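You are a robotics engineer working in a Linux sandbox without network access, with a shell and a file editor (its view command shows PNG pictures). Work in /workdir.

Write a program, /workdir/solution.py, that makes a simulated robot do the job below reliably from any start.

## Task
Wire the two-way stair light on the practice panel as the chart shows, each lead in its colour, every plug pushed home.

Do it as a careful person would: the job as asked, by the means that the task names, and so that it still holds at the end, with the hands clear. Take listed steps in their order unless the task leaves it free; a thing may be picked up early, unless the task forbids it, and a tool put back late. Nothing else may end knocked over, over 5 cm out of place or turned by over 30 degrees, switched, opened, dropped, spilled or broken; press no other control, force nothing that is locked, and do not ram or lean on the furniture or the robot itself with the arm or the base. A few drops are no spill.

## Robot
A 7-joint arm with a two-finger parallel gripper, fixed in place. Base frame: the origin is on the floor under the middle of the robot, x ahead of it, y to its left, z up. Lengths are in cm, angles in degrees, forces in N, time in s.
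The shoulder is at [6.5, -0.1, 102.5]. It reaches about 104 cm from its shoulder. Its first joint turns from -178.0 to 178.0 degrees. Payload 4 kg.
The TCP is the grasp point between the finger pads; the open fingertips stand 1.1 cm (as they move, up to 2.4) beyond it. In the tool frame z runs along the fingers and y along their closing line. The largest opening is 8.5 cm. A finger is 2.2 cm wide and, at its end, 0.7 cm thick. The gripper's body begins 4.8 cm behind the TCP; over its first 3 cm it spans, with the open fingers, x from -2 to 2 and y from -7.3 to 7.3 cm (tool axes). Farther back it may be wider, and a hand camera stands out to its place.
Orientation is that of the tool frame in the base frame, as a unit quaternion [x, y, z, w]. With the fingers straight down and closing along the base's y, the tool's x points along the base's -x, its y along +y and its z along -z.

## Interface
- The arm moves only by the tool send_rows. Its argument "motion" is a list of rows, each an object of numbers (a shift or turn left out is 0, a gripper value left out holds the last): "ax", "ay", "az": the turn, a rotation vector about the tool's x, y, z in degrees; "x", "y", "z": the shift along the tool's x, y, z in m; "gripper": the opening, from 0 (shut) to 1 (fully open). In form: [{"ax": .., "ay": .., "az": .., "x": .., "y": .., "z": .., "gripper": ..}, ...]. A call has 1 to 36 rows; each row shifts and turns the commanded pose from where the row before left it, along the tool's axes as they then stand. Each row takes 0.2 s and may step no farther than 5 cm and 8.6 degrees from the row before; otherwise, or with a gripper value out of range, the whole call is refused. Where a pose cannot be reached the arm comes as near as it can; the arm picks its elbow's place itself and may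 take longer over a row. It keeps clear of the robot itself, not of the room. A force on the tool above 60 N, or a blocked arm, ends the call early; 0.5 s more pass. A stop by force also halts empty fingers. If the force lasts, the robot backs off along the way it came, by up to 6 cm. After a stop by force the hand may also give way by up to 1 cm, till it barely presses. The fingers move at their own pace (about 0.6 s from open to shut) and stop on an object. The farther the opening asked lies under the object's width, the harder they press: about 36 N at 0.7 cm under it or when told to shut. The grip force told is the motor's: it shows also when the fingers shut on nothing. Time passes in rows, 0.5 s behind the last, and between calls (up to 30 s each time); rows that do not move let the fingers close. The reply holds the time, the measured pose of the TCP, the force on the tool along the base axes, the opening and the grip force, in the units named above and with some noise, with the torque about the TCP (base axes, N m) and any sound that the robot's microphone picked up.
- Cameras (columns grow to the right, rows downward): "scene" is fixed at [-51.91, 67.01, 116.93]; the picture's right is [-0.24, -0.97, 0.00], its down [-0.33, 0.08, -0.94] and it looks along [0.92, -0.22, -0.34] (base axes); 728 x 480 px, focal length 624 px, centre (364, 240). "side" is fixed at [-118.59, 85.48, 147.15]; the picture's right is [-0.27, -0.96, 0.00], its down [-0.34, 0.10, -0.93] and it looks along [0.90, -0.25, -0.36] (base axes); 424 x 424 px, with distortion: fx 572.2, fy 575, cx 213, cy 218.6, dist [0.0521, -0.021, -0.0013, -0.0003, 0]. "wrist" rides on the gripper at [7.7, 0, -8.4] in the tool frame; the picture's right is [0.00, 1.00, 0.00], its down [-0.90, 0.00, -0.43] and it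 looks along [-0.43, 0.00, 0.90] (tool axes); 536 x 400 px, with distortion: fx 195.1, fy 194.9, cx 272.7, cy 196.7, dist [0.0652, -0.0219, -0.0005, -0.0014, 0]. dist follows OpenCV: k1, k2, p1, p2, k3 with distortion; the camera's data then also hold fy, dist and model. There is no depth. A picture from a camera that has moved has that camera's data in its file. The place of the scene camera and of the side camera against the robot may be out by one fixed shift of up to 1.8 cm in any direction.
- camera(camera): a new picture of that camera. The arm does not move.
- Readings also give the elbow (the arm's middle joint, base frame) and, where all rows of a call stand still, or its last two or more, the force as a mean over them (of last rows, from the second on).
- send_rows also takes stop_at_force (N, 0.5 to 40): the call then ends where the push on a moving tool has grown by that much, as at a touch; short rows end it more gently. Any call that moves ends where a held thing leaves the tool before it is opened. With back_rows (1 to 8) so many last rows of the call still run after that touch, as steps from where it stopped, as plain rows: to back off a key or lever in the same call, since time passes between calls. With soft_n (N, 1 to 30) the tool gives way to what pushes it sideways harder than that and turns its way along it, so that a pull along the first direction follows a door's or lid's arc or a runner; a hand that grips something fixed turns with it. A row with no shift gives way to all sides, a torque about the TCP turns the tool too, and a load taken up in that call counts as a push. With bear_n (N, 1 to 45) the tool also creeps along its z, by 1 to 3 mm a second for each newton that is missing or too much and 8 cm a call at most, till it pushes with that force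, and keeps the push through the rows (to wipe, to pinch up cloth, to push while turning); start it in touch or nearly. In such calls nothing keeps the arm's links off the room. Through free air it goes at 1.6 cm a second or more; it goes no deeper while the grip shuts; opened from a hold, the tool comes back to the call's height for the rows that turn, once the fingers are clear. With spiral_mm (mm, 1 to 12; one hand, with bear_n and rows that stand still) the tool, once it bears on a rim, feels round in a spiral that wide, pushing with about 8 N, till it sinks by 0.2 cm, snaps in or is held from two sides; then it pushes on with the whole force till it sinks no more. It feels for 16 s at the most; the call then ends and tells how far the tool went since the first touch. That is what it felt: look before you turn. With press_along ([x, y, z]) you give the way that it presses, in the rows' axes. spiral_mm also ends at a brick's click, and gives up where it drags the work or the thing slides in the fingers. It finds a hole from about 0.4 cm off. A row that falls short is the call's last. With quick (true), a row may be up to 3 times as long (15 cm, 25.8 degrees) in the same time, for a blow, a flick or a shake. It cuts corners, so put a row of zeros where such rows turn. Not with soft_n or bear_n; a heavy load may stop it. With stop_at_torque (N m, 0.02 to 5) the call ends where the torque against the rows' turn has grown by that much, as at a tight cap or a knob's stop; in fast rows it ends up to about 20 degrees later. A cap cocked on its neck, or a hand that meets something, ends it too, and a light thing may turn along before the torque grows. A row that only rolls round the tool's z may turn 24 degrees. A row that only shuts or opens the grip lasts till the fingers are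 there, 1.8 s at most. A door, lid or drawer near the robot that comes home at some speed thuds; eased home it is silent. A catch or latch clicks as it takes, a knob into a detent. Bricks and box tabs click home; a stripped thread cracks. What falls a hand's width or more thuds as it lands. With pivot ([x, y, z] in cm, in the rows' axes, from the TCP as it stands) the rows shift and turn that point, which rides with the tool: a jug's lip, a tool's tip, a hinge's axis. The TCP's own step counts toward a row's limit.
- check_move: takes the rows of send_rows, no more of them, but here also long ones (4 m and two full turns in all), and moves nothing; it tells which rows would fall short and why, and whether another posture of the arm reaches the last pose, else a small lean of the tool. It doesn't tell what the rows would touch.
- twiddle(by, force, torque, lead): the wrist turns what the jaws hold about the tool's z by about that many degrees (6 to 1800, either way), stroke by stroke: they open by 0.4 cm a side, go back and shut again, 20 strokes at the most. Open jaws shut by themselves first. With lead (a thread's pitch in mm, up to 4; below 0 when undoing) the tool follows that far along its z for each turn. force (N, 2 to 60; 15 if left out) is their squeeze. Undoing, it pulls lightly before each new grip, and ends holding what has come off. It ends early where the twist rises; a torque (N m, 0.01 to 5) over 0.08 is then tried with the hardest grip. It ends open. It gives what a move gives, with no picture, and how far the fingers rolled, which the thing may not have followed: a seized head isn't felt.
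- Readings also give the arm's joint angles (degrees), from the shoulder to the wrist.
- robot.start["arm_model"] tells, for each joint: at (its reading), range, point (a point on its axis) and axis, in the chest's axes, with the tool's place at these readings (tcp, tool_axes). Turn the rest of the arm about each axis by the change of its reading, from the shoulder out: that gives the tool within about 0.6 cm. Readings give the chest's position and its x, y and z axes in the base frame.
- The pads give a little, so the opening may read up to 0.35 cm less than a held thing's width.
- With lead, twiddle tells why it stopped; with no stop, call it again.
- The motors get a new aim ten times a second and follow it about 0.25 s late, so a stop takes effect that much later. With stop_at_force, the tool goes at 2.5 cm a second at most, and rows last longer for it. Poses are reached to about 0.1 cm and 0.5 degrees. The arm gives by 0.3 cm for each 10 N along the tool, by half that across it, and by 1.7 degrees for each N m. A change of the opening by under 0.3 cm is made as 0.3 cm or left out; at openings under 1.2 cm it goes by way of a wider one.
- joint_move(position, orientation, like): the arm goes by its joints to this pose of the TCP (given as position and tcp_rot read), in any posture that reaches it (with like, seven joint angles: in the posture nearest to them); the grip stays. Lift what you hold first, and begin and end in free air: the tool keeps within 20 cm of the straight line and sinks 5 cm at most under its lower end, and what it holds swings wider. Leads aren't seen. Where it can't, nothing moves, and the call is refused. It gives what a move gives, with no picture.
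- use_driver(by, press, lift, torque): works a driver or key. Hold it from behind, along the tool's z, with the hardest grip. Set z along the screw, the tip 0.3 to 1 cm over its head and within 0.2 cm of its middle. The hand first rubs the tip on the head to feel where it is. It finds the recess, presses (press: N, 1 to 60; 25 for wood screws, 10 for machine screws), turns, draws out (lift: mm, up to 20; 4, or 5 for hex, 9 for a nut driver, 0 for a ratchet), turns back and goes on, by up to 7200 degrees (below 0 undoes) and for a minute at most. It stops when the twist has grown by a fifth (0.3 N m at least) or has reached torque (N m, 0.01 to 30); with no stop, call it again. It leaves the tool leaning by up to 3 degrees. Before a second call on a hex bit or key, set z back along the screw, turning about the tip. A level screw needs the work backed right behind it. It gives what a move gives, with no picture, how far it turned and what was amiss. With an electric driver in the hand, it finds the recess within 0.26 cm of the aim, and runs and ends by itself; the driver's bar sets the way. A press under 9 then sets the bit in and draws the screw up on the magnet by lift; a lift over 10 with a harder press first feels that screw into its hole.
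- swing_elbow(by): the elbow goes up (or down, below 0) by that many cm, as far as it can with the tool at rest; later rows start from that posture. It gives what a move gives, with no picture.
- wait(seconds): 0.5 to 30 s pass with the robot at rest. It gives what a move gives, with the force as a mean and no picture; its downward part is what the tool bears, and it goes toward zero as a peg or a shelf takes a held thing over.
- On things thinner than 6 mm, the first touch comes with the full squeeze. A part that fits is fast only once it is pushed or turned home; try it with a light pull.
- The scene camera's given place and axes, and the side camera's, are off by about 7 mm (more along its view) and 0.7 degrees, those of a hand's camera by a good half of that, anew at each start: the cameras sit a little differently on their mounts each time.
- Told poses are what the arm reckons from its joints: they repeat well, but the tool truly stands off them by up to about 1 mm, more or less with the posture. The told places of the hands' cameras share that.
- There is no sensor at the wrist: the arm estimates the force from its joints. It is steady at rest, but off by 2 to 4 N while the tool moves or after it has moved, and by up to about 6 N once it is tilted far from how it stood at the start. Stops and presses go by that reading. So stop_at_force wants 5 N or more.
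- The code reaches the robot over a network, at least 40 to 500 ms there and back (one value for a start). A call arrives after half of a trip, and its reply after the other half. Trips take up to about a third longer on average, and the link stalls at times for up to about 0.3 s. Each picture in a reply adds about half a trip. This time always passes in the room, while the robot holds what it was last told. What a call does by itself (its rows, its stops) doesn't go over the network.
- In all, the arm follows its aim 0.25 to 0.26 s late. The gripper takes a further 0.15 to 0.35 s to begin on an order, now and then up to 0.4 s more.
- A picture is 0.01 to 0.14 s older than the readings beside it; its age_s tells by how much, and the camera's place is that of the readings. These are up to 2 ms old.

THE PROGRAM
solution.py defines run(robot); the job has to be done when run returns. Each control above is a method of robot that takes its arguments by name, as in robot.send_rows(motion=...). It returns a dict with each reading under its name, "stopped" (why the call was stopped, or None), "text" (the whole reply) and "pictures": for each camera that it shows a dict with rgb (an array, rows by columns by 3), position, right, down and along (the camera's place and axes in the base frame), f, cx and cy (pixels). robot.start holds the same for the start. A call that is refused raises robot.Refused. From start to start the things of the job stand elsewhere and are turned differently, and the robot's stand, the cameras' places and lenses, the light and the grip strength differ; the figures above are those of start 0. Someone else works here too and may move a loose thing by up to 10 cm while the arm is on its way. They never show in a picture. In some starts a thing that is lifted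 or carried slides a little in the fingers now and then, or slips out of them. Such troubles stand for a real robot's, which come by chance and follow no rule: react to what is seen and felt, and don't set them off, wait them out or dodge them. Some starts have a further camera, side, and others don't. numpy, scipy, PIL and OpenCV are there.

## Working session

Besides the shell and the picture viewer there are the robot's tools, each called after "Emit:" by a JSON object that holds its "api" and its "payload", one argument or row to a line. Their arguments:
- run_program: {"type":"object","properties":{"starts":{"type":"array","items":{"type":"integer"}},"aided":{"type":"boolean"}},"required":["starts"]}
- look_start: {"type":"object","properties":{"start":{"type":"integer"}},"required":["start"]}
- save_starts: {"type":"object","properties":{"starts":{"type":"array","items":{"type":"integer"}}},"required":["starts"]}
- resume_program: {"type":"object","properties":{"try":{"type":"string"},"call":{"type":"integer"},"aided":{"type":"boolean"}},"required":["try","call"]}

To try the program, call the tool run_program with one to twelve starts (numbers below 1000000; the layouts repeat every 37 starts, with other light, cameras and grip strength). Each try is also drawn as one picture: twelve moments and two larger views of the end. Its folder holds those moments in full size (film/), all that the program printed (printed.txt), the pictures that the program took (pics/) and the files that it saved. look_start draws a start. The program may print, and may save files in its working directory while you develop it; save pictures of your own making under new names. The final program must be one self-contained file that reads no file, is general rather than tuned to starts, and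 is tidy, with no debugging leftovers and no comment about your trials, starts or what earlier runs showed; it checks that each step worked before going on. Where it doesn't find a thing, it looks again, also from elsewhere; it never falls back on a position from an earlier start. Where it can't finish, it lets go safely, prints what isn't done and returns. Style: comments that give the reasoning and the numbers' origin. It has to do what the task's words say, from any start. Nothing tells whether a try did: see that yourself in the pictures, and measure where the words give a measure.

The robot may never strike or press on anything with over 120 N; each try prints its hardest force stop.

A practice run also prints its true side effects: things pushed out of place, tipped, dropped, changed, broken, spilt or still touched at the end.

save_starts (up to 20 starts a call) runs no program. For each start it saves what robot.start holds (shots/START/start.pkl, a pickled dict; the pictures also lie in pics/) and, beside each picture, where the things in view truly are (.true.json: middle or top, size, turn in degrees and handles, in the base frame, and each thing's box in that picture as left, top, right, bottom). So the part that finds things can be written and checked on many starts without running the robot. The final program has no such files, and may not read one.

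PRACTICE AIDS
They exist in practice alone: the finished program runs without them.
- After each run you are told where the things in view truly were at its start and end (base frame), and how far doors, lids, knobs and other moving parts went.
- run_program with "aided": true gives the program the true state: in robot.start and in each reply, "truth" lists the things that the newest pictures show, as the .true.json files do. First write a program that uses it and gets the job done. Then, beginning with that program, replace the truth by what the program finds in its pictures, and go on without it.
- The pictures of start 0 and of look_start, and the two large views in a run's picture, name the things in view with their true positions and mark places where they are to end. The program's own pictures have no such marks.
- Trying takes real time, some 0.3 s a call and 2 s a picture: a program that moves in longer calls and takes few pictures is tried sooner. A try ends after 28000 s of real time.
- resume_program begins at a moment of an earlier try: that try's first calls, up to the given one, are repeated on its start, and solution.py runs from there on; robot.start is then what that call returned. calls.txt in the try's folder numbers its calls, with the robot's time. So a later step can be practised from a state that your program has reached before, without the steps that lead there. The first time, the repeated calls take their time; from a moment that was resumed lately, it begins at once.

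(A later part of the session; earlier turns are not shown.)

```bash
cd /workdir; cat dev/src/40_plugs.py
```

```text
# ---------------------------------------------------------------- plugs and cords
Plug = namedtuple("Plug", "colour p axis quality")     # axis points toward the pin


class Sight(View):
    """A placed picture of the hand camera, sorted into the leads' four colours.

    For each colour, `share` is how much of a pixel it covers, `known` is 0 where the picture
    cannot tell (own fingers, a like-coloured background, a lead of another colour in the way)
    and `inside` is the signed distance, in pixels, from the colour's outline.
    """

    def analyse(self, chart):
        height, width = self.rgb.shape[:2]
        columns, rows = np.meshgrid(np.arange(width, dtype=float), np.arange(height, dtype=float))
        rays = self.rays(np.c_[columns.ravel(), rows.ravel()]).reshape(height, width, 3)
        self.pixel_rays = rays.astype(np.float32)
        # The fingertips begin at row 216, and the linkages fall away to both sides.
        clear = rows < 212 + 0.6 * np.maximum(abs(columns - self.centre[0]) - 50, 0)

        slabs = (PANEL[:, None, None] - self.p) / np.where(rays == 0, 1e-9, rays)
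        enter, leave = slabs.min(0).max(-1), slabs.max(0).min(-1)
        on_panel = (enter < leave) & (enter > 0)
        to_table = (TABLE - self.p[2]) / np.minimum(rays[..., 2], -1e-3)
        self.range = np.where(on_panel, enter, to_table).astype(np.float32)
        hit = self.p + rays * self.range[..., None]
        on_top = on_panel & (hit[..., 2] > -0.02)
        eye, slopes = (self.p - chart.p) @ chart.R, rays @ chart.R
        sheet = eye - slopes * eye[2] / np.minimum(slopes[..., 2:], -1e-3)
        on_chart = ~on_panel & (abs(sheet[..., 0]) < CHART_SIZE[0] / 2) & (sheet[..., 1] > 0)
        clear &= ~on_chart
        self.reach = self.range * clear
        on_table = ~on_panel & (abs(hit[..., 0]) < 48) & (abs(hit[..., 1] + 3) < 16)

        # Exposure and cast change, so colours count against the table's grey; the panel's
        # white is 1.75 times that.
        image = cv2.GaussianBlur(self.rgb.astype(np.float32), (0, 0), 0.6)
        plain = np.concatenate([image[on_table & clear], image[on_top & clear] / [1.75, 1.75, 1.63]])
        image /= np.median(plain if len(plain) > 500 else image[clear], 0).astype(np.float32)
        r, g, b = image.transpose(2, 0, 1)
        # Against that grey, (r - g, g - b) is (0.89, 0.03) for red, (0.26, 0.94) for yellow and
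        # (-0.5, 0.4) for green. Each mix below is 1 for its colour and 0 for the other two.
        u, v = r - g, g - b - 0.1 * on_top.astype(np.float32)
        strength = {"red": (u - 0.28 * abs(v)) / 0.88,
                    "yellow": np.minimum(v / 0.94, (v + 0.8 * u) / 1.15),
                    "green": np.minimum(0.28 * v - u, 3 * v + 0.2) / 0.61}
        self.share = {}
        for colour, value in strength.items():
            # Weighing the colour against the background's grey that is left makes shade drop out.
            value = np.maximum(value - 0.1, 0)
            grey = np.maximum(image.min(2) - 0.4 * value - 0.03, 0.02) / np.where(on_top, 1.6, 1.0)
            self.share[colour] = np.clip((value / (value + grey) - 0.15) / 0.65, 0, 1, dtype=np.float32)
        coloured = np.maximum.reduce(list(self.share.values()))
        # Brass is a faint yellow, (0.15, 0.25).
        # So are the fringes of yellow and, beside red, of green.
        fringe = cv2.dilate(np.maximum(strength["yellow"], strength["green"] + 0.2), np.ones((5, 5)))
        self.brass = (np.clip(np.minimum(v / 0.15 - 0.2, u / 0.05 + 0.3), 0, 1)
                      * np.clip((0.75 - fringe) / 0.25, 0, 1))
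        # Black plastic is 0.35 of the grey, shadows are 0.55 or more. The closing fills the
        # glint on a plug's upper face.
        around = cv2.morphologyEx(image.min(2), cv2.MORPH_CLOSE, np.ones((25, 25)))
        limit = 0.75 * np.clip(around, 0.8, np.where(on_top, 1.6, 1.0)).astype(np.float32)
        black = np.clip((limit - image.max(2)) / (limit - 0.4), 0, 1)
        self.share["black"] = cv2.morphologyEx(
            black * np.clip(1 - 3 * coloured, 0, 1), cv2.MORPH_CLOSE,
            cv2.getStructuringElement(cv2.MORPH_ELLIPSE, (5, 5)))

        gaps = np.linalg.norm(hit[on_top][:, None, :2] - GRID[:, :2], axis=-1)
        discs = {}
        for colour in COLOURS:
            discs[colour] = np.zeros_like(on_top)
            discs[colour][on_top] = gaps[:, GRID_COLOURS == colour].min(1, initial=9) < DISC + 0.25
        # Dark by themselves: the panel's sides, its row of fittings, and the floor.
        dark = (on_panel & (~on_top | (hit[..., 1] > 5.8))) | (around < 0.6)
        discs["black"] |= cv2.dilate(dark.astype(np.uint8), np.ones((5, 5))) > 0
        leads = {c: cv2.dilate(((self.share[c] > 0.5) & ~discs[c]).astype(np.uint8), np.ones((3, 3)))
                 for c in COLOURS}
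        self.known, self.inside = {}, {}
        for colour, share in self.share.items():
            hidden = np.any([leads[c] for c in COLOURS if c != colour], 0) & (share < 0.5)
            known = clear & ~discs[colour] & ~hidden
            mask = ((share > 0.33) | ~known).astype(np.uint8)    # blur makes cords faint
            inward = cv2.distanceTransform(mask, cv2.DIST_L2, 3)
            outward = cv2.distanceTransform(1 - (mask & known), cv2.DIST_L2, 3)
            self.known[colour] = known.astype(np.float32)
            self.inside[colour] = np.where(mask & known, inward - 0.8, 0.2 - outward)
        return self

    def shows(self, points):
        """Whether points lie in the picture, in front of the fingers, the panel and the table."""
        return np.linalg.norm(points - self.p, axis=-1) < self.sample(self.reach, points) + 0.5

    def depth_in(self, colour, points):
        """How deep (cm) points lie in the colour's outline, and whether the picture can tell."""
        distance = np.linalg.norm(points - self.p, axis=-1)
        inside, known, reach = np.moveaxis(self.sample(
            np.dstack([self.inside[colour], self.known[colour], self.range]), points), -1, 0)
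        return inside * distance / self.focal[0], (known > 0.5) & (distance < reach + 0.5)


def depths(sights, colour, points):
    return map(np.array, zip(*(sight.depth_in(colour, points) for sight in sights)))


def carve(sights, colour, low, high):
    """Cells of 0.4 cm that show in this colour from all sides, and how thick the thing is there."""
    cells = np.mgrid[tuple(slice(a, b, 1.6) for a, b in zip(low, high))].reshape(3, -1).T
    halves = np.array(list(itertools.product((-0.25, 0.25), repeat=3)))
    for size in (1.6, 0.8, 0.4):
        if size < 1.6:
            cells = (cells[:, None] + 2 * size * halves).reshape(-1, 3)
        cells = cells[(box_distance(cells, *PANEL) > 0.2 - size / 2) & (cells[:, 2] > TABLE)]
        if not len(cells):
            return cells, np.zeros(0), np.zeros(0, int)
        depth, known = depths(sights, colour, cells)
        agree = np.sum(known & (depth > 0.1 - 0.8 * size), 0)
        # One of many views may be blocked by something unforeseen, such as the lamp.
        keep = (agree >= 2) & (known.sum(0) - agree <= agree // 3)
        cells, depth, known, agree = cells[keep], depth[:, keep], known[:, keep], agree[keep]
    thickness = np.sum(known * np.clip(depth, -0.1, 0.6), 0) / (known.sum(0) + 0.3)
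    return cells, thickness, np.where(known.sum(0) == agree, agree, 0)


def lumps(cells, thickness, views, colour):
    """Carved cells, merged into lumps of 0.8 cm: x, y, z, weight and the colour's number."""
    # Two views alone leave ghosts where their rays cross; those count for less.
    weight = np.where(thickness > 0.3, 0.06, 0.03) * np.interp(views, [0, 2, 3], [0.2, 0.25, 1])
    lump = np.unique(np.floor(cells / 0.8), axis=0, return_inverse=True)[1].ravel()
    total = np.bincount(lump, weight)
    middles = np.array([np.bincount(lump, weight * c) for c in cells.T]).T / total[:, None]
    return np.c_[middles, total, np.full(len(total), COLOURS.index(colour))][total > 0.02]


def ways_along(cord, start, ends):
    """The lengths of the ways through a cord's cells from one point to others; 99 for none."""
    nodes = cKDTree(np.concatenate([[start], ends, np.unique(np.round(cord / 0.6), axis=0) * 0.6]))
    graph = nodes.sparse_distance_matrix(nodes, 4.0, output_type="coo_matrix")
    graph.data += 4 * np.maximum(graph.data - 1.1, 0)         # gaps in the cord cost extra
    return np.minimum(dijkstra(graph, indices=0)[1:1 + len(ends)], 99)


class Outline:
    """The pixels round one place in all sights, to lay a plug's outline over."""

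    # From, to and radius of body, sleeve, the cord's first straight stretch, and pin, as they
    # look through the lens: blur rounds the body's front and fills the step behind it.
    PARTS = ((-2.0, 1.1, BODY_R), (-3.0, -2.0, 0.45), (-4.0, -3.0, 0.25), (1.1, TIP, 0.2))

    def __init__(self, sights, colour, place):
        self.colour, parts = colour, []
        # A yellow cord, blurred, looks like brass, so yellow plugs go by their shape alone.
        self.pin = 0.0 if colour == "yellow" else 0.7
        for index, sight in enumerate(sights):
            distance = np.linalg.norm(place - sight.p)
            size = distance / sight.focal[0]
            near = sight.pixel_rays @ unit(place - sight.p).astype(np.float32) > np.cos(5 / distance)
            near &= (sight.known[colour] > 0) & (sight.range > distance - 2.5)
            # Only pixels on or beside the plug can steer the fit; the rest are thinned out.
            close = (sight.inside[colour] * size > -0.5) | (sight.brass > 0.2)
            sparse = np.zeros_like(near)
            sparse[::2, ::2] = True
            near &= close | sparse
            n = near.sum()
            parts.append((sight.pixel_rays[near], np.tile(sight.p, (n, 1)),
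                          np.c_[sight.share[colour][near], sight.brass[near]], np.full(n, size),
                          np.where(close[near], size, 2 * size), np.full(n, index)))
        self.rays, self.eyes, self.shown, self.size, self.side, self.sight = map(
            np.concatenate, zip(*parts))
        self.eyes -= self.rays * np.sum((self.eyes - place) * self.rays, 1, keepdims=True)
        self.moments = np.cross(self.eyes, self.rays)

    def beyond(self, p, axis):
        """How far each pixel's ray passes outside the plastic and outside the pin."""
        sine = self.rays @ axis
        cosine = np.sqrt(np.maximum(1 - sine * sine, 1e-6))
        across = abs(self.moments @ axis - self.rays @ np.cross(axis, p)) / cosine
        offset = self.eyes - p
        along = (offset @ axis - sine * np.einsum("ij,ij->i", offset, self.rays)) / cosine
        flat, gaps = np.maximum(abs(sine), 0.15), []
        for rear, front, radius in self.PARTS:
            # A cylinder shows as a band with half an ellipse at each end.
            past = abs(along - (rear + front) / 2 * cosine) - (front - rear) / 2 * cosine
            x = np.maximum(past, 0) / flat
            rim = np.sqrt(x * x + across * across) + 1e-9
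            end = (rim - radius) * rim / np.sqrt((x / flat) ** 2 + across * across + 1e-12)
            gaps.append(np.where(past > 0, end, np.maximum(across - radius, past - radius * flat)))
        return np.min(gaps[:3], 0), gaps[3]

    def cover(self, p, axis):
        plastic, pin = (0.5 - 0.5 * np.tanh(gap / self.size) for gap in self.beyond(p, axis))
        return np.c_[plastic, self.pin * pin * (1 - plastic)]

    def gain(self, p, axis):
        """The area that the plug explains, less the area it wrongly claims."""
        cover = self.cover(p, axis)
        return self.side ** 2 @ (cover * (2 * self.shown - cover)) @ [1, 3]

    def fit(self, p, axis, rounds=14, height=None):
        sideways = np.linalg.svd(axis[None])[2][1:]

        def plug(x):
            return p + x[:3], unit(axis + x[3:] @ sideways / 2)

        def misses(x):
            at, toward = plug(x - 1)
            flat = [] if height is None else [20 * (at[2] - height), 40 * toward[2]]
            return np.r_[((self.cover(at, toward) - self.shown) * self.side[:, None]).ravel(),
                         5 * sunk(at, toward), 0.03 * (x - 1), flat]

        return plug(least_squares(misses, np.ones(5), diff_step=0.01, max_nfev=rounds, xtol=2e-3).x - 1)

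    def settle(self, p, axis):
        """Fit closely; a plug that may as well lie flat on the table or the panel does so."""
        free = self.fit(p, axis)
        height = LYING + (TABLE if free[0][2] < -1 else 0)
        if abs(free[0][2] - height) < 0.6 and abs(free[1][2]) < 0.3:
            flat = self.fit(*free, height=height)
            if self.gain(*flat) > 0.94 * self.gain(*free):
                return flat
        return free

    def judge(self, p, axis, others=()):
        """A plug fills its outline in at least two views, has a pin, and is bare round about.

        Pixels that other plugs explain do not count: rays to two real plugs also cross in the air.
        """
        cover, area = self.cover(p, axis), self.side ** 2
        for other in others:
            if np.linalg.norm(other.p - p) < 15:
                area = area * (np.minimum(*self.beyond(other.p, other.axis)) > 0.15)
        if np.sum(np.bincount(self.sight, area * cover[:, 0] * self.shown[:, 0], 1) > 1.3) < 2:
            return Plug(self.colour, p, axis, 0.0)
        filled, pin = (area @ (cover * self.shown) + [0, 0.05]) / (area @ cover ** 2 + [0, 0.1])
        margin = area * (abs(self.beyond(p, axis)[0] - 0.5) < 0.2)
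        spill = margin @ self.shown[:, 0] / (margin.sum() + 1e-9)
        return Plug(self.colour, p, axis, min(filled, 1) - spill + 0.4 * min(pin, 0.6) - 0.24)


def sunk(p, axis):
    """How deep a plug's tip, body and sleeve would lie in the table or the panel."""
    points = p[..., None, :] + axis[..., None, :] * np.array([TIP, FRONT, REAR, SLEEVE])[:, None]
    radius = np.array([0.1, 0.6, 0.6, 0.3]) * np.linalg.norm(axis[..., None, :2], axis=-1)
    depth = np.maximum(radius - solid_distance(points), 0)
    # A pin may stand in a socket.
    over = np.linalg.norm(points[..., 0, None, :2] - GRID[:, :2], axis=-1).min(-1) < 0.6
    depth[..., 0] *= ~over
    return depth


def sphere(n):
    """n directions, evenly spread (the sunflower pattern)."""
    z = np.linspace(-1, 1, n)
    around = np.arange(n) * np.pi * (3 - np.sqrt(5))
    return np.c_[np.sqrt(1 - z * z)[:, None] * np.c_[np.cos(around), np.sin(around)], z]


def plug_at(sights, colour, place):
    """The pixels round a thick spot, and the plug (middle, axis) that best explains them."""
    axes = sphere(400)
    steps = np.arange(-4.8, 4.9, 0.4)
    depth, known = depths(sights, colour, place + axes[:, None] * steps[:, None])
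    scores, shifts = [], np.arange(-1.2, 1.7, 0.4)
    for shift in shifts:
        s = steps - shift
        # Thick along the body, thin along the cord, and nothing beyond the pin.
        want = np.interp(s, [REAR - 0.3, REAR + 0.6, FRONT - 0.6, FRONT], [0.25, 0.6, 0.6, 0.0])
        fits = np.where(s < FRONT, np.minimum(depth - want, 0), 0.4 * np.minimum(-depth, 0))
        fits = np.where(known, np.maximum(fits, -0.6), -0.1) * (abs(s + 0.3) < 3.6)
        scores.append(fits.sum((0, 2)) - 3 * np.maximum(
            sunk(place + shift * axes, axes).max(1) - 0.3, 0) * len(sights))
    scores = np.array(scores)
    outline, guesses = Outline(sights, colour, place), []
    for _ in range(3):
        i, j = np.unravel_index(scores.argmax(), scores.shape)
        guesses.append(outline.fit(place + shifts[i] * axes[j], axes[j], 7))
        scores[:, axes @ axes[j] > 0.75] = -1e9
    p, axis = max(guesses, key=lambda guess: outline.gain(*guess))
    both_ways = (p, axis), outline.fit(p + (FRONT + REAR) * axis, -axis, 7)
    return outline, outline.settle(*max(both_ways, key=lambda guess: outline.gain(*guess)))


def along_plug(plug, stations):
    return plug.p + np.multiply.outer(stations, plug.axis)


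def missing(sights, plug):
    """Whether two sights or more, and no fewer than see it, look straight through a plug."""
    depth, known = depths(sights, plug.colour, along_plug(plug, np.linspace(-1.5, 0.3, 7)))
    seen, through = (np.sum(known & test, 1) > 3 for test in (depth > 0.15, depth < 0))
    return through.sum() >= max(2, seen.sum())


def true_colour(sights, plug):
    """Whether a plug shows in its own colour; one of another colour could hide a mere cord."""
    def votes(colour):
        depth, known = depths(sights, colour, along_plug(plug, np.linspace(-1.2, 0.6, 5)))
        return np.sum(known & (depth > 0.3))

    return votes(plug.colour) >= max(map(votes, COLOURS))


def handles(sights, plug, cord):
    """Straight stretches of cord a few cm behind a plug, each in the form of a Plug."""
    spots = cord[abs(np.linalg.norm(cord - plug.p, axis=1) - 6) < 2.5]
    if not len(spots):
        return []
    axes = sphere(200)[100:]
    lines = spots[:, None, None] + axes[:, None] * np.linspace(-1, 1, 5)[:, None]
    depth, known = depths(sights, plug.colour, lines)
    # Only a thin line, seen from its side, tells where a cord is; before a plug any ghost shows.
    fits = np.where(known, np.interp(depth, [-0.2, 0.1, 0.25, 0.4], [-2, 1, 1, 0]), 0).mean(3)
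    end_on = unit(plug.p - np.array([sight.p for sight in sights])) @ axes.T
    fits = np.sum(fits * np.sqrt(1 - end_on ** 2)[:, None], 0)
    found = []
    for i in np.argsort(-fits.max(1)):
        if fits[i].max() > 1.8 and all(np.linalg.norm(spots[i] - h.p) > 1 for h in found):
            found.append(plug._replace(p=spots[i], axis=axes[fits[i].argmax()]))
    ways = ways_along(cord, plug.p, np.reshape([handle.p for handle in found], (-1, 3)))
    return [handle for handle, way in zip(found, ways) if way < 15]


def find_plugs(sights, colour, cells, thickness, fixed=()):
    """All plugs of a colour among carved cells, but for those known to be fixed in sockets."""
    body = np.linspace(REAR, FRONT, 7)

    def away_from(plug, points, gap):
        return np.linalg.norm(points[:, None] - along_plug(plug, body), axis=-1).min(1) > gap

    spots = cells[np.argsort(-thickness)][:np.sum(thickness > 0.3)]
    spots = spots[(solid_distance(spots) > 0.3) & (fitting_distance(spots) > 0.3)]
    for plug in fixed:
        spots = spots[away_from(plug, spots, 1.1)]
    guesses = []
    while len(spots) and len(guesses) < 20:
        outline, pose = plug_at(sights, colour, spots[0])
        spots = spots[np.linalg.norm(spots - spots[0], axis=1) > 1.3]
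        guesses.append((outline, pose))
        plug = outline.judge(*pose)
        if plug.quality > 0.8:
            spots = spots[away_from(plug, spots, 1.4)]
    plugs = list(fixed)
    for outline, pose in sorted(guesses, key=lambda guess: -guess[0].gain(*guess[1])):
        plug = outline.judge(*pose, plugs)
        if (plug.quality > 0.55 and true_colour(sights, plug)
                and all(away_from(other, plug.p[None], 0.9)[0] for other in plugs)):
            plugs.append(plug)
    return plugs[len(fixed):]
```

```bash
cd /workdir; cat dev/src/50_plan.py
```

```text
# ---------------------------------------------------------------- planning
Grasp = namedtuple("Grasp", "cost plug normal angle depth mirrored skew")
# The waypoints are tool poses with the plug held; a towed plug is held by its cord.
Plan = namedtuple("Plan", "grasp socket waypoints towed", defaults=[None])
STAND_OFF = 6.5       # from here the hand camera sees the whole plug above the fingers
HELD = 1.3            # the opening on a plug
SHORT, LONG = 24.0, 42.0                                # the cords' lengths
# Room for the cords' arches over the panel, which the empty hand goes round.
ARCHES = np.array([[-21.0, -10.0, TABLE], [19.0, 12.0, 15.0]])


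def cord_length(colour):
    return LONG if colour in ("black", "green") else SHORT


def seated_plug(socket):
    return Plug(SOCKETS[socket][2], PLACE[socket] + FRONT * UP, -UP, 1.0)


def standing_plug(socket):
    """A plug that rests on the socket's catch, 0.45 short of home."""
    return seated_plug(socket)._replace(p=seated_plug(socket).p + 0.45 * UP)


def socket_of(plug):
    """The socket that the plug's pin stands in, if any."""
    gaps = np.linalg.norm(plug.p - GRID - (FRONT + 0.4) * UP, axis=1)
    return list(SOCKETS)[gaps.argmin()] if gaps.min() < 1.3 and plug.axis[2] < -0.9 else None


def landing_spot(socket, landing):
    """Where to set the other plug down: before the socket, but well off the panel's corners."""
    return np.array([np.clip(PLACE[socket][0], -10, 9), landing, 0])


def stacked(poses):
    return Pose(np.array([pose.p for pose in poses]), np.array([pose.R for pose in poses]))


def grasp_pose(grasp):
    """The tool pose that takes a plug, coming from -normal at `angle` to the pin's direction.

    The fingers' far corner reaches `depth` past the plug's axis. The middle of their end sits
    0.25 behind the plug's middle, which keeps them 0.4 over the panel when it is home; 0.75 for
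    a plug in a socket, which may stand higher than it seems. With a skew, the closing fingers
    swing the plug round by so much.
    """
    sine, cosine = np.sin(np.radians(grasp.angle)), np.cos(np.radians(grasp.angle))
    axis = grasp.plug.axis
    normal = unit(grasp.normal - axis * (grasp.normal @ axis))
    middle = grasp.plug.p - (0.75 if socket_of(grasp.plug) else 0.25) * axis
    axis = axis * np.cos(np.radians(grasp.skew)) + np.cross(normal, axis) * np.sin(np.radians(grasp.skew))
    z = cosine * axis + sine * normal
    x = (cosine * normal - sine * axis) * (-1 if grasp.mirrored else 1)
    end = middle + (grasp.depth - FINGER_HALF * abs(cosine)) * normal
    return Pose(end - FINGER_END * z, np.c_[x, np.cross(z, x), z])


def opening_for(skew):
    """A plug that lies askew between the fingers takes 1 cm more room at 30 degrees."""
    return OPEN + abs(skew) / 30


def in_hand(plug, pose):
    """The plug in the tool frame, once the fingers have centred it."""
    flat = np.array([1.0, 0.0, 1.0])
    return plug._replace(p=(plug.p - pose.p) @ pose.R * flat, axis=unit(plug.axis @ pose.R * flat))


def tip_of(plug):
    return plug.p + TIP * plug.axis


def holding(held, tip, R):
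    """The tool pose, turned as R, that has the held plug's tip at `tip`."""
    return Pose(tip - R @ tip_of(held), R)


def backed_off(pose, distance=STAND_OFF):
    return Pose(pose.p - distance * pose.R[:, 2], pose.R)


def hand_corners(poses, opening=OPEN):
    corners = box_corners(hand_boxes(opening))
    return poses.p[:, None, None] + np.einsum("nij,bkj->nbki", poses.R, corners)


def surroundings_distance(chart, points):
    """Distance from the chart and the wall, less what their places may be off by."""
    return np.minimum(chart_distance(chart, points) - 1.5, WALL - 4 - points[..., 0])


def box_gaps(poses, boxes, points):
    """Signed distances (box, pose, point) of points from boxes that ride on the tool."""
    local = np.einsum("nji,nkj->nki", poses.R, points - poses.p[:, None]).astype(np.float32)
    return np.array([box_distance(local, *box.astype(np.float32)) for box in boxes])


class Room:
    """What the hand must not touch, and the cords and loose plugs that it had better not."""

    def __init__(self, chart, seated, clutter):
        self.chart, self.clutter = chart, clutter         # clutter: x, y, z, weight, colour
        (x0, y0, _), (x1, y1, _) = PANEL
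        rim = [(x, y, 0, 0) for x in np.linspace(x0, x1, 62) for y in (y0, y1)]
        rim += [(x, y, 0, 0) for x in (x0, x1) for y in np.linspace(y0, y1, 34)]
        rim += [(*chart.p + chart.R @ [side * CHART_SIZE[0] / 2, up, 0], 1.0)
                for side in (-1, 1) for up in np.linspace(0, CHART_SIZE[1], 16)]
        plugs = [(*PLACE[socket] + z * UP, radius) for socket in seated
                 for z, radius in ((0.7, 0.95), (1.6, 0.95), (2.5, 0.95), (3.6, 0.6))]
        self.things = np.concatenate([FITTINGS + [0, 0, 0, 0.5], np.reshape(plugs, (-1, 4))])
        self.spheres = np.concatenate([rim, self.things])

    def clearance(self, poses, opening):
        """Room left round the hand; the fingertips may go near, its bulk has to stay off."""
        boxes = hand_boxes(opening)
        spare = np.interp(-boxes[:, 1, 2], [-2.4, -1.4, 3.3, 24], [0, 0.1, 0.4, 1.5])
        corners = hand_corners(poses, opening)
        gaps = np.minimum(solid_distance(corners), surroundings_distance(self.chart, corners)).min(2)
        others = (box_gaps(poses, boxes, self.spheres[:, :3]) - self.spheres[:, 3]).min(2).T
        return (np.minimum(gaps, others) - spare).min(1)

    def plug_clearance(self, poses, held):
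        points = poses.p[:, None] + np.einsum("nij,kj->nki", poses.R, along_plug(held, [-2, -0.5, 1, 2.2]))
        things = np.linalg.norm(points[:, :, None] - self.things[:, :3], axis=-1) - self.things[:, 3]
        return np.minimum(things.min(2), solid_distance(points)).min(1) - BODY_R

    def crowding(self, poses, opening, sweep=0.0, spare=None):
        """How much cord the hand meets on its last `sweep` cm; between the fingers it is worst."""
        clutter = self.clutter
        clutter = clutter[np.linalg.norm(clutter[:, None, :3] - poses.p[::8], axis=-1).min(1) < 16]
        if spare is not None:
            line = along_plug(spare, np.arange(-4.5, 3, 0.5))
            clutter = clutter[np.linalg.norm(clutter[:, None, :3] - line, axis=-1).min(1) > 1.15]
        reach = opening / 2 + 0.7
        boxes = np.concatenate([[[(-1.1, -reach, -3), (1.1, reach, FINGER_END)]], hand_boxes(opening)[2:-1]])
        boxes[:, 0, 2] -= sweep
        touch = np.clip(0.6 - box_gaps(poses, boxes, clutter[:, :3]) / 0.8, 0, 1)
        return np.maximum(3 * touch[0], touch.max(0)) @ clutter[:, 3]


class Planner:
    """Chooses how to take a plug and the way to carry it."""

    def __init__(self, arm, room, mishaps):
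        self.arm, self.room, self.mishaps = arm, room, mishaps

    def strain(self, poses):
        """A cost for poses near the joints' ends, and for those where something went wrong."""
        margin = self.arm.margin(*poses)
        cost = np.where(margin > 3, np.maximum(14 - margin, 0) / 6, np.inf)
        for mishap in self.mishaps:
            turned = np.linalg.norm(poses.R - mishap.R, axis=(1, 2))       # 0.5 is 20 degrees
            cost += 3 * np.exp(-(turned / 0.5) ** 2 - np.sum((poses.p - mishap.p) ** 2, 1) / 4)
        return cost

    def grasps(self, plug, angles, mirrored=(False,), skew=0):
        """The ways to take a plug, best first, each as deep as there is room for."""
        below = unit(-UP + plug.axis * plug.axis[2] + [0, 1e-4, 0])
        normals = [Rotation.from_rotvec(plug.axis * a, degrees=True).apply(below)
                   for a in np.arange(-180, 180, 12)]
        grasps = [Grasp(0, plug, normal, angle, 0.55, mirror, skew)
                  for normal in normals for angle in angles for mirror in mirrored]
        poses = stacked([grasp_pose(grasp) for grasp in grasps])
        cost = np.maximum(self.strain(poses), self.strain(
            Pose(poses.p - STAND_OFF * poses.R[:, :, 2], poses.R)))
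        cost[poses.R[:, 2, 2] > -0.1] = np.inf
        best = {}
        # A deeper hold resists turning better, but needs some room for errors of sight.
        for depth, room, penalty in ((0.5, 0.05, 0.9), (0.8, 0.25, 0.3), (1.1, 0.3, 0.0)):
            alive = np.nonzero(np.isfinite(cost))[0]
            if not len(alive):
                break
            poses = stacked([grasp_pose(grasps[i]._replace(depth=depth)) for i in alive])
            clearance = self.room.clearance(poses, opening_for(skew))
            crowding = self.room.crowding(poses, opening_for(skew), STAND_OFF, plug)
            for i, gap, crowd in zip(alive, clearance, crowding):
                total = cost[i] + penalty + crowd + 2 * max(0.3 - gap, 0)
                if gap < room:
                    cost[i] = np.inf
                elif i not in best or total < best[i].cost:
                    best[i] = grasps[i]._replace(cost=total, depth=depth)
        return sorted(best.values(), key=lambda grasp: grasp.cost)

    def insertions(self, socket, grasp, headings):
        """What it costs to push a plug so held into the socket with each of these headings."""
        held = in_hand(grasp.plug, grasp_pose(grasp))
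        poses = stacked([holding(held, PLACE[socket] - (TIP - FRONT) * UP, orient([h, 0, grasp.angle]))
                         for h in headings])
        cost = np.maximum(self.strain(poses), self.strain(Pose(poses.p + 4 * UP, poses.R)))
        cost += self.room.crowding(poses, OPEN, STAND_OFF, grasp.plug) / 3
        cost += 2 * np.maximum(0.33 - self.room.clearance(poses, OPEN), 0) * 5
        back = Pose(poses.p - 3 * poses.R[:, :, 2], poses.R)
        free = (self.room.clearance(poses, OPEN) > 0.15) & (self.room.clearance(back, OPEN) > 0.15)
        return np.where(free, cost, np.inf)

    def carry_cost(self, grasp, waypoints, anchor):
        """The cost of a way from the grasp on; anchor is the lead's other end, if that is fixed."""
        start = grasp_pose(grasp)
        held = in_hand(grasp.plug, start)
        route = self.arm.route(waypoints, tip_of(held), 2.5, start)
        poses = stacked(route)
        strain = self.strain(poses).max()
        if np.isinf(strain) or self.room.clearance(poses, HELD).min() < 0.05:
            return np.inf
        if self.room.plug_clearance(poses, held)[1:-2].min(initial=1) < 0.1:
            return np.inf
        if anchor is not None:
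            # The cord needs some 4 cm to turn out of the two sleeves.
            sleeves = poses.p + poses.R @ along_plug(held, SLEEVE)
            spans = np.linalg.norm(sleeves - along_plug(anchor, SLEEVE), axis=1)
            if spans.max() > max(cord_length(anchor.colour) - 4, spans[0] + 0.5):
                return np.inf
        return strain + 0.02 * len(route) + self.room.crowding(poses, HELD, 0, grasp.plug).mean() / 2

    def lifted(self, grasp):
        pose = grasp_pose(grasp)
        if socket_of(grasp.plug):
            return Pose(pose.p + 3.0 * UP, pose.R)
        return Pose(pose.p + 2.5 * UP - 1.0 * unit(pose.R[:, 2] * [1, 1, 0.5]), pose.R)

    def ways_to_socket(self, grasp, socket, heading, landing):
        """Ways to the socket through a gate before it. With a landing (its y), the lead's other
        plug is lifted clear of the other leads and set down there, in front of the panel."""
        lifted = self.lifted(grasp)
        held = in_hand(grasp.plug, grasp_pose(grasp))
        tip, place = lifted.p + lifted.R @ tip_of(held), PLACE[socket]
        final = orient([heading, 0, grasp.angle])
        hover = [holding(held, place + z * UP, final) for z in (2.0, 0.7)]
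        upright = orient([angles_of(lifted.R)[0], 0, 0])
        if socket_of(grasp.plug) == socket and landing is None:
            yield [lifted, *hover]

        def at(point, z, R):
            return holding(held, np.r_[point[:2], z], R)

        for lean in (grasp.angle, grasp.angle - 25, 10):
            R = orient([heading, 0, lean])
            if landing is not None:
                # The cord arches over, so the other plug hangs 7.5 ahead of the hand: 14 below
                # an upright plug's tip, 24 below a level one's.
                spot = landing_spot(socket, landing)
                gate = spot - 7.5 * level(heading)
                touch = TABLE + 14 + 10 * np.sin(np.radians(grasp.angle - lean))
                halfway = at((spot + place) / 2 - 2 * level(heading), 5,
                             orient([heading, 0, (lean + 2 * grasp.angle) / 3]))
                for first in (lifted.R, upright):
                    yield [lifted, at(tip, touch + 6.5, first), at(gate, touch + 3.5, R),
                           at(gate, touch - 3, R), halfway, *hover]
                continue
            for before, z in itertools.product((3.0, 8.0), (2.0, 6.0)):
                gate = at(place - before * level(heading), z, R)
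                yield [lifted, at(tip, max(z, tip[2]), lifted.R), gate, *hover]
                if abs(tip[0] - place[0]) > 12:
                    front = [(tip[0] + place[0]) / 2, -11.0]
                    yield [lifted, at(tip, max(z, tip[2]), lifted.R), at(front, z + 2, orient([90, 0, 10])),
                           gate, *hover]

    def folding(self, plug, socket, headings, landing):
        """A cost for headings that would fold a short lead's cord under its first plug.

        The cord keeps curving to the side that it lay on. It swings clear of the socket if the
        hand heads straight there from the landing spot, or is turned to that same side.
        """
        swing = wrap(headings - heading_of(PLACE[socket] - landing_spot(socket, landing)))
        cord = self.room.clutter[self.room.clutter[:, 4] == COLOURS.index(plug.colour)]
        behind, left = np.array([-plug.axis, np.cross(plug.axis, UP)]) @ (cord[:, :3] - plug.p).T
        curl = cord[:, 3] @ (left * (abs(behind - 5.5) < 8.5) * (abs(left) < 7) * (cord[:, 2] < -2))
        against = abs(swing) if socket_of(plug) else -np.sign(curl) * swing
        return np.maximum(against - 15, 0) / 6

    def plans(self, plugs, sockets, anchor, landing):
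        """Plans to put one of the plugs into one of the sockets, best first."""
        headings, options = np.arange(-20, 201, 10), []
        for plug in plugs:
            grasps = self.grasps(plug, (48, 56, 64, 72, 80))[:60 if socket_of(plug) else 24]
            for socket, (angle, group) in itertools.product(sockets, [
                    (a, [g for g in grasps if g.angle == a]) for a in {g.angle for g in grasps}]):
                put = self.insertions(socket, max(group, key=lambda g: g.depth), headings)
                put += abs(headings - 90) / 70 + abs(angle - 64) / 20
                put += np.linalg.norm(PLACE[socket] - plug.p) / 15
                if landing is not None:
                    put += self.folding(plug, socket, headings, landing)
                    # From an outer socket the cord may pull the other plug round the corner.
                    put += 3 * (abs(PLACE[socket][0]) > 10)
                for grasp in group:
                    twist = wrap(headings - angles_of(grasp_pose(grasp).R)[0])
                    # A plug that is put in anew is turned, or its cord would fall as before.
                    costs = abs(twist - 70) / 15 if socket_of(plug) else abs(twist) / 90
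                    costs += grasp.cost + put + 4 * max(0.85 - plug.quality, 0)
                    options += [(costs[i], grasp, socket, headings[i])
                                for i in np.argsort(costs)[:4] if np.isfinite(costs[i])]
        options.sort(key=lambda option: option[0])
        for first in range(0, min(len(options), 48), 4):
            batch = []
            for cost, grasp, socket, heading in options[first:first + 4]:
                extra, way = min(((self.carry_cost(grasp, way, anchor), way) for way in
                                  self.ways_to_socket(grasp, socket, heading, landing)), key=lambda w: w[0])
                if np.isfinite(extra):
                    batch.append(Plan(grasp._replace(cost=cost + extra), socket, way))
            yield from sorted(batch, key=lambda plan: plan.grasp.cost)

    def free_places(self, plug, anchor, tilt, slack):
        """Places and headings on the table from which a plug is easy to take, with their costs.

        A tethered cord is left with `slack`, for its bends.
        """
        grid = np.mgrid[-38:39:2.0, -17:8:2.0, -180:180:15].reshape(3, -1).T
        headings = grid[:, 2:]
        axes = orient(headings * [1, 0, 0] + [0, 0, 90 - tilt])[:, :, 2]
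        places = np.c_[grid[:, :2], np.full(len(grid), TABLE + max(LYING, 0.1 - TIP * axes[0, 2]))]
        line = places[:, None] + axes[:, None] * np.array([-7, -4.5, -2, 0, 2.5])[:, None]
        way = np.linalg.norm(places - plug.p, axis=1)
        good = np.all(box_distance(line, *PANEL) > ([0, 0.6, 2.5, 4, 5] if tilt else 3), 1)
        good &= (line[:, :, 1].min(1) > BENCH_FRONT + 2.5) & (way > 2.5)
        if anchor is not None:
            span = np.linalg.norm(line[:, 1] - along_plug(anchor, SLEEVE), axis=1)
            good &= span < cord_length(plug.colour) - slack
        places, headings, line = places[good], headings[good], line[good]
        turning = abs(wrap(headings[:, 0] - heading_of(plug.axis))) * np.linalg.norm(plug.axis[:2])
        cost = way[good] / 12 + turning / 70
        # The cord may turn the plug a little when it is let go, and it lands a little off.
        for off in (-20, 20):
            R = orient(headings * [1, 0, 0] + [180 + off, 0, tilt - 24])
            cost += self.strain(Pose(places + 2 * unit(places - self.arm.shoulder) + 3 * UP, R))
        clutter = self.room.clutter
        clutter = clutter[np.linalg.norm(clutter[:, :3] - plug.p, axis=1) > 2.5]
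        for k, weight in enumerate((0.05, 0.15, 0.6, 0.8, 0.3)):
            near = cKDTree(line[:, k]).sparse_distance_matrix(
                cKDTree(clutter[:, :3]), 2.8, output_type="coo_matrix")
            np.add.at(cost, near.row, weight * clutter[near.col, 3] * (2.8 - near.data))
        best = np.argsort(cost)[:1000]
        return places[best], turn("Z", headings[best]), cost[best]

    def set_downs(self, grasp, pose, free, towed=None):
        """The best plans to end at free places; pose holds the plug at the origin, along x."""
        places, spins, costs = free
        ends = Pose(places + spins @ pose.p, spins @ pose.R)
        costs = costs + self.strain(ends) + grasp.cost + abs(grasp.angle - 90) / 40
        return [Plan(grasp._replace(cost=costs[i]), None, [Pose(ends.p[i], ends.R[i])], towed)
                for i in np.argsort(costs)[:20] if np.isfinite(costs[i])]

    def completed(self, plans, anchor):
        """Those of the plans, best first, that have a way from the grasp to their end."""
        for plan in sorted(plans, key=lambda plan: plan.grasp.cost)[:200]:
            lifted, down = self.lifted(plan.grasp), plan.waypoints[-1]
            if self.room.clearance(stacked([down]), OPEN)[0] < 0.1:
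                continue
            for rise in (4.0, 9.0):
                over = Pose(down.p + rise * UP, down.R)
                up = Pose(np.r_[lifted.p[:2], max(lifted.p[2], over.p[2])], lifted.R)
                if np.isfinite(self.carry_cost(plan.grasp, [lifted, up, over, down], anchor)):
                    yield plan._replace(waypoints=[lifted, up, over, down])
                    break

    def moves(self, plugs, anchor):
        """Plans, best first, to take a plug any way at all and lay it down more handily."""
        plans = []
        for plug in plugs:
            # On a short, tethered cord a plug does not lie flat: the cord holds its rear up.
            tilt = 30 if anchor is not None and cord_length(plug.colour) == SHORT else 0
            free = self.free_places(plug, anchor, tilt, 8)
            laid = plug._replace(p=0.25 * UP, axis=orient([0, 0, 90 - tilt])[:, 2])
            # Far out the hand has to lean outward, whichever way the plug lies: hence the skews.
            for skew in (0, -20, 20, -35, 35):
                for grasp in self.grasps(plug, range(60, 136, 15), (False, True), skew)[:6]:
                    grasp = grasp._replace(cost=grasp.cost + abs(skew) / 6, depth=0.5)
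                    pose = grasp_pose(grasp._replace(plug=laid, normal=-UP, skew=0))
                    plans += self.set_downs(grasp, pose, free)
        yield from self.completed(plans, anchor)

    def tows(self, plugs, anchor, sights, cord):
        """Plans, best first, to take a plug by its cord and move it, as it lies, to a free place."""
        plans = []
        for plug in plugs:
            free = self.free_places(plug, anchor, 0, 5.5)
            unturn = turn("Z", -heading_of(plug.axis))
            for handle in handles(sights, plug, cord):
                for grasp in self.grasps(handle, (60, 90, 120), (False, True))[:4]:
                    # The nearer the plug, the better it follows.
                    grasp = grasp._replace(cost=grasp.cost + np.linalg.norm(handle.p - plug.p) / 2)
                    p, R = grasp_pose(grasp)
                    pose = Pose(unturn @ (p - plug.p) + 0.8 * UP, unturn @ R)
                    plans += self.set_downs(grasp, pose, free, plug)
        yield from self.completed(plans, anchor)
```

```bash
cd /workdir; cat dev/src/60_job.py; cat dev/rec.py
```

```text
# ---------------------------------------------------------------- getting about and looking
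TABLE_AREAS = [np.array([x, y, TABLE]) for x, y in ((-34, -2), (0, -12), (32, -2))]


def log(*args):
    pass


class Scout:
    """Moves the empty hand, looks, and keeps what is known of the bench."""

    def __init__(self, robot):
        self.robot, self.arm = robot, Arm(robot)
        self.mount, self.chart = np.zeros(6), None
        self.seated = []                                      # sockets whose plugs are home
        self.loose = {colour: [] for colour in COLOURS}       # loose plugs as last seen
        self.cords = {}                                       # cells of each colour in the last look
        self.clutter = np.zeros((0, 5))

    @property
    def room(self):
        return Room(self.chart, self.seated, self.clutter)

    def headroom(self, poses):
        corners = hand_corners(poses).reshape(len(poses.p), -1, 3)
        return np.minimum(np.minimum(box_distance(corners, *ARCHES), corners[..., 2] - 4),
                          surroundings_distance(self.chart, corners) - 2).min(1)

    def raised(self, pose, height=ARCHES[1, 2] + 1):
        lowest = hand_corners(stacked([pose]))[..., 2].min()
        return Pose(pose.p + max(height - lowest, 0) * UP, pose.R)

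    def above(self, pose):
        """Poses over the arches, within reach, from which to come down on a pose."""
        heading, _, lean = angles_of(pose.R)
        inward = unit((self.arm.shoulder - pose.p) * [1, 1, 0])
        eased = orient([heading, 0, np.clip(lean, 5, 25)])
        options = [self.raised(Pose(pose.p + shift * inward, R))
                   for shift in (0, 5, 10, 16, -6) for R in (pose.R, eased)]
        return [option for option in options if self.arm.margin(*option)[0] > 3][:2]

    def home(self, toward):
        """A pose high up at easy reach; joint_move may sink 5 cm from it and still be clear."""
        outward = heading_of(toward - self.arm.shoulder)
        place = np.r_[(self.arm.shoulder + 44 * level(outward))[:2], ARCHES[1, 2] + 9]
        return Pose(place, orient([outward, 0, 0]))

    def ways_to(self, goal):
        """Ways for the empty hand: straight if that is clear, else over everything."""
        arm, room = self.arm, self.room
        ways = [[goal]] if self.headroom(stacked(arm.route([goal]))).min() > 0 else []
        ends = list(itertools.product(self.above(arm.pose), self.above(goal)))
        ways += [[up, down, goal] for up, down in ends]
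        ways += [[up, self.home((up.p + down.p) / 2), down, goal] for up, down in ends]
        for way in ways:
            poses = stacked(arm.route(way, step=4.5))
            if (arm.margin(*poses)[1:].min(initial=9) > 0
                    and room.clearance(poses, OPEN)[1:].min(initial=9) > 0.1):
                yield way

    def travel(self, goal, onward=()):
        """Take the empty hand to goal, if from there it can also go on through `onward`."""
        arm = self.arm
        if self.headroom(stacked([arm.pose]))[0] > 0:
            arm.lift_elbow()
        for afresh in (arm.wound_up, True):
            if afresh and not self.unwind(goal.p):
                return False
            for way in itertools.islice(self.ways_to(goal), 3):
                route = arm.route(way, step=4.5)
                if arm.can_follow(route + list(onward)):
                    if not arm.follow(route):
                        return True
                    log("travel stopped", arm.reading["stopped"])
                    break
            if afresh or not self.above(goal):
                return False

    def unwind(self, toward):
        """Give the joints their full travel back, high over the table."""
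        arm = self.arm
        for up in self.above(arm.pose)[:1]:
            arm.follow(arm.route([up]))
        arm.follow(arm.route([self.raised(arm.pose, ARCHES[1, 2] + 6)]))
        return arm.change_posture(self.home(toward))

    def picture(self):
        return Sight(self.robot.camera(camera="wrist")["pictures"]["wrist"])

    def placed(self, sight):
        return sight.place(self.mount, self.arm.origin, self.arm.axes).analyse(self.chart)

    def look_at(self, target, count=4, closest=25, turned=0):
        """Pictures of a place from directions well apart, as near as the arm can get."""
        outward = heading_of(target - self.arm.shoulder)
        options = list(itertools.product(np.arange(-105, 106, 15) + outward + turned,
                                         (45, 57, 70, 85), closest + np.array([0, 4, 9, 15])))
        poses = stacked([self.arm.looking(target, *option) for option in options])
        eyes = poses.p + poses.R @ CAMERA
        directions = unit(eyes - target)
        lines = target + 0.7 * UP + directions[:, None] * np.arange(2, 9)[:, None]
        usable = ((self.arm.margin(*poses) > 8) & (self.headroom(poses) > 0)
                  & (box_distance(lines, *PANEL).min(1) > 0))
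        merit = np.array([-1.3 * distance - 0.06 * abs(heading - outward - turned)
                          for heading, _, distance in options])
        apart, sights = np.full(len(options), 50.0), []
        for _ in range(count + 4):
            if len(sights) == count or not usable.any():
                break
            way = np.linalg.norm(poses.p - self.arm.pose.p, axis=1)
            i = np.where(usable, merit + apart - 0.1 * way, -np.inf).argmax()
            usable &= angle_between(directions, directions[i]) > 12
            if self.travel(Pose(poses.p[i], poses.R[i])):
                sights.append(self.picture())
                apart = np.minimum(apart, angle_between(directions, directions[i]))
        return sights

    def take_in(self, sights, colours, centre, radius):
        """Bring the clutter, and the loose plugs of these colours, up to date round a place."""
        def within(points):
            return np.linalg.norm((points - centre)[:, :2], axis=1) < radius

        def covered(points):
            return (np.sum([sight.shows(points) for sight in sights], 0) >= 2) & within(points)

        low, high = np.r_[centre[:2] - radius, TABLE + 0.4], np.r_[centre[:2] + radius, 19]
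        clutter = [self.clutter[~covered(self.clutter[:, :3])]] if len(self.clutter) else []
        found = []
        for colour in COLOURS:
            cells, thickness, views = carve(sights, colour, low, high)
            keep = (within(cells) & (cells[:, 1] > BENCH_FRONT - 3)
                    & (chart_distance(self.chart, cells) > 1))
            cells, thickness, views = cells[keep], thickness[keep], views[keep]
            self.cords[colour] = cells[views >= 2]
            clutter.append(lumps(cells, thickness, views, colour))
            if colour in colours:
                fixed = [seated_plug(socket) for socket in self.seated] + found
                low_down = cells[:, 2] < 9
                plugs = find_plugs(sights, colour, cells[low_down], thickness[low_down], fixed)
                self.loose[colour] = plugs + [plug for plug in self.loose[colour]
                                              if not covered(plug.p[None])[0]]
                found += plugs
        self.clutter = np.concatenate(clutter)
        return found

    def survey(self, colour, target, turned):
        sights = [self.placed(sight) for sight in self.look_at(target, turned=turned)]
        return sights, self.take_in(sights, [colour], target, 26) if len(sights) > 1 else []

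    def sight_panel(self):
        """The panel's rough place, from the first pictures or else by looking round."""
        views = [View(picture) for picture in self.robot.start["pictures"].values()]
        matches = [match_panel(view) for view in views]
        for heading in (0, 45, -45, 90, -90):
            if max(match.score for match in matches) >= FOUND:
                break
            # No farther out and no lower than the hand stands at the start.
            place = SHOULDER + 40 * level(heading) + 10 * UP
            self.arm.change_posture(Pose(place, orient([heading, 0, 25])))
            views.append(self.picture())
            matches.append(match_panel(views[-1]))
        best = max(matches, key=lambda match: match.score)
        if best.score < FOUND:
            raise Trouble("the panel is not to be seen")
        for view, match in zip(views, matches):
            match = match if match.score >= FOUND else best
            view.place(np.zeros(6), match.origin, turn("Z", match.heading))
        self.arm.set_frame(best.origin, best.heading)
        self.chart = find_chart(views)
        return best

    def map_bench(self):
        """Find the panel, measure it from close by, and find the leads round it."""
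        rough = self.sight_panel()
        self.arm.grip(OPEN)
        self.unwind(np.zeros(3))
        sights = []
        for turned in (0, 7, -5):
            sights += self.look_at(np.array([-1.0, -2.0, 0.0]), 4, 30, turned)
            for area in TABLE_AREAS[::2]:
                sights += self.look_at(area, 3, 32, turned)
            fit = calibrate(sights, rough.origin, rough.heading)
            if fit is not None:
                break
        else:
            raise Trouble("the hand camera's views of the sockets do not agree")
        self.mount, origin, heading = fit
        self.arm.set_frame(origin, heading)
        sights = [sight.place(self.mount, origin, self.arm.axes) for sight in sights[-10:]]
        self.chart = find_chart(sights)
        self.take_in([self.placed(sight) for sight in sights], COLOURS, np.zeros(3), 58)

    def inspect(self):
        """Look the panel over, and strike off the sockets that have lost their plugs."""
        sights = [self.placed(sight) for sight in self.look_at(np.array([0.0, 0.0, 2.0]), 5, 27)]
        if len(sights) < 2:
            raise Trouble("the panel cannot be looked over")
        self.take_in(sights, [], np.zeros(3), 26)
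        self.seated = [socket for socket in self.seated if not missing(sights, seated_plug(socket))]
        log("inspected", len(self.seated))




# ================= development harness =================
import pickle, time, traceback
np.set_printoptions(precision=2, suppress=True, linewidth=200)
OUT=open('out.txt','w'); T0=time.time()
def P(*a): print(*a,file=OUT,flush=True)
class Rec:
    def __init__(s,robot):
        s._r=robot; s.start=robot.start; s.Refused=robot.Refused; s.n=0; s.f=open('rec.pkl','wb'); s.dump('start',{},robot.start); s.truth=robot.start.get('truth')
    def dump(s,name,kw,rep):
        r=dict(rep)
        if r.get('pictures'): r['pictures']={c:{**p,'rgb':cv2.imencode('.png',p['rgb'])[1]} for c,p in r['pictures'].items()}
        pickle.dump((name,kw,r),s.f); s.f.flush()
    def __getattr__(s,name):
        def call(**kw):
            s.n+=1
            try: rep=getattr(s._r,name)(**kw)
            except s.Refused as e:
                P('  #%d'%s.n,name,'REFUSED',e); s.dump(name,kw,{'refused':str(e)}); raise
            s.dump(name,kw,rep); s.truth=rep.get('truth',s.truth)
            if 'position' in rep:
                extra=[l for l in rep['text'].splitlines() if 'heard' in l or 'since the' in l]
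                P('  #%d'%s.n,name[:5],len(kw.get('motion',[])),{k:v for k,v in kw.items() if k in('bear_n','stop_at_force')} or '','t',rep['t'],'p',rep['position'],'F',rep['contact_force'],'w',rep['grip_width'],'q',[round(v) for v in rep['joint angles']],*extra,(rep['stopped'] or '')[:90])
            elif name=='check_move': P('  #%d'%s.n,'check',rep['text'][:200])
            else: P('  #%d'%s.n,name,kw,'real %.0f'%(time.time()-T0))
            return rep
        return call
def fmt(x):
    if isinstance(x,Plug): return '%s%s%s q%.2f'%(x.colour[0],x.p.round(1),x.axis,x.quality)
    if isinstance(x,Plan):
        g=x.grasp; return 'c%.1f %s a%d d%.1f m%d pick%s -> %s %s %s n%d'%(g.cost,fmt(g.plug),g.angle,g.depth,g.mirrored+abs(g.skew),angles_of(grasp_pose(g).R).round(),x.socket,x.waypoints[-1].p.round(1),angles_of(x.waypoints[-1].R).round(),len(x.waypoints))
    if isinstance(x,list): return '['+' | '.join(fmt(y) for y in x)+']'
    if isinstance(x,float): return '%.2f'%x
    return str(x)
REC=[None]
def log(*a): P('@%d %.0fs'%(REC[0].n if REC[0] else 0,time.time()-T0),*[fmt(x) for x in a])
_take_in=Scout.take_in
def take_in(self,sights,colours,centre,radius):
    if REC[0]:
        pickle.dump(dict(views=[dict(rgb=cv2.imencode('.png',v.rgb)[1],focal=v.focal,centre=v.centre,dist=v.dist,told=tuple(v.told),p=v.p,R=v.R) for v in sights],colours=colours,centre=centre,radius=radius,seated=self.seated,chart=tuple(self.chart),origin=self.arm.origin,axes=self.arm.axes,mount=self.mount,clutter=self.clutter,loose={c:[tuple(p) for p in l] for c,l in self.loose.items()},reading={k:v for k,v in self.arm.reading.items() if k not in('pictures',)}),open('look%03d.pkl'%REC[0].n,'wb'))
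    r=_take_in(self,sights,colours,centre,radius)
    if radius>50: log('all',r)
    return r
Scout.take_in=take_in
_run=run
def run(robot):
    REC[0]=Rec(robot)
    try: _run(REC[0])
    except Exception: P(traceback.format_exc()); print('CRASH')
```

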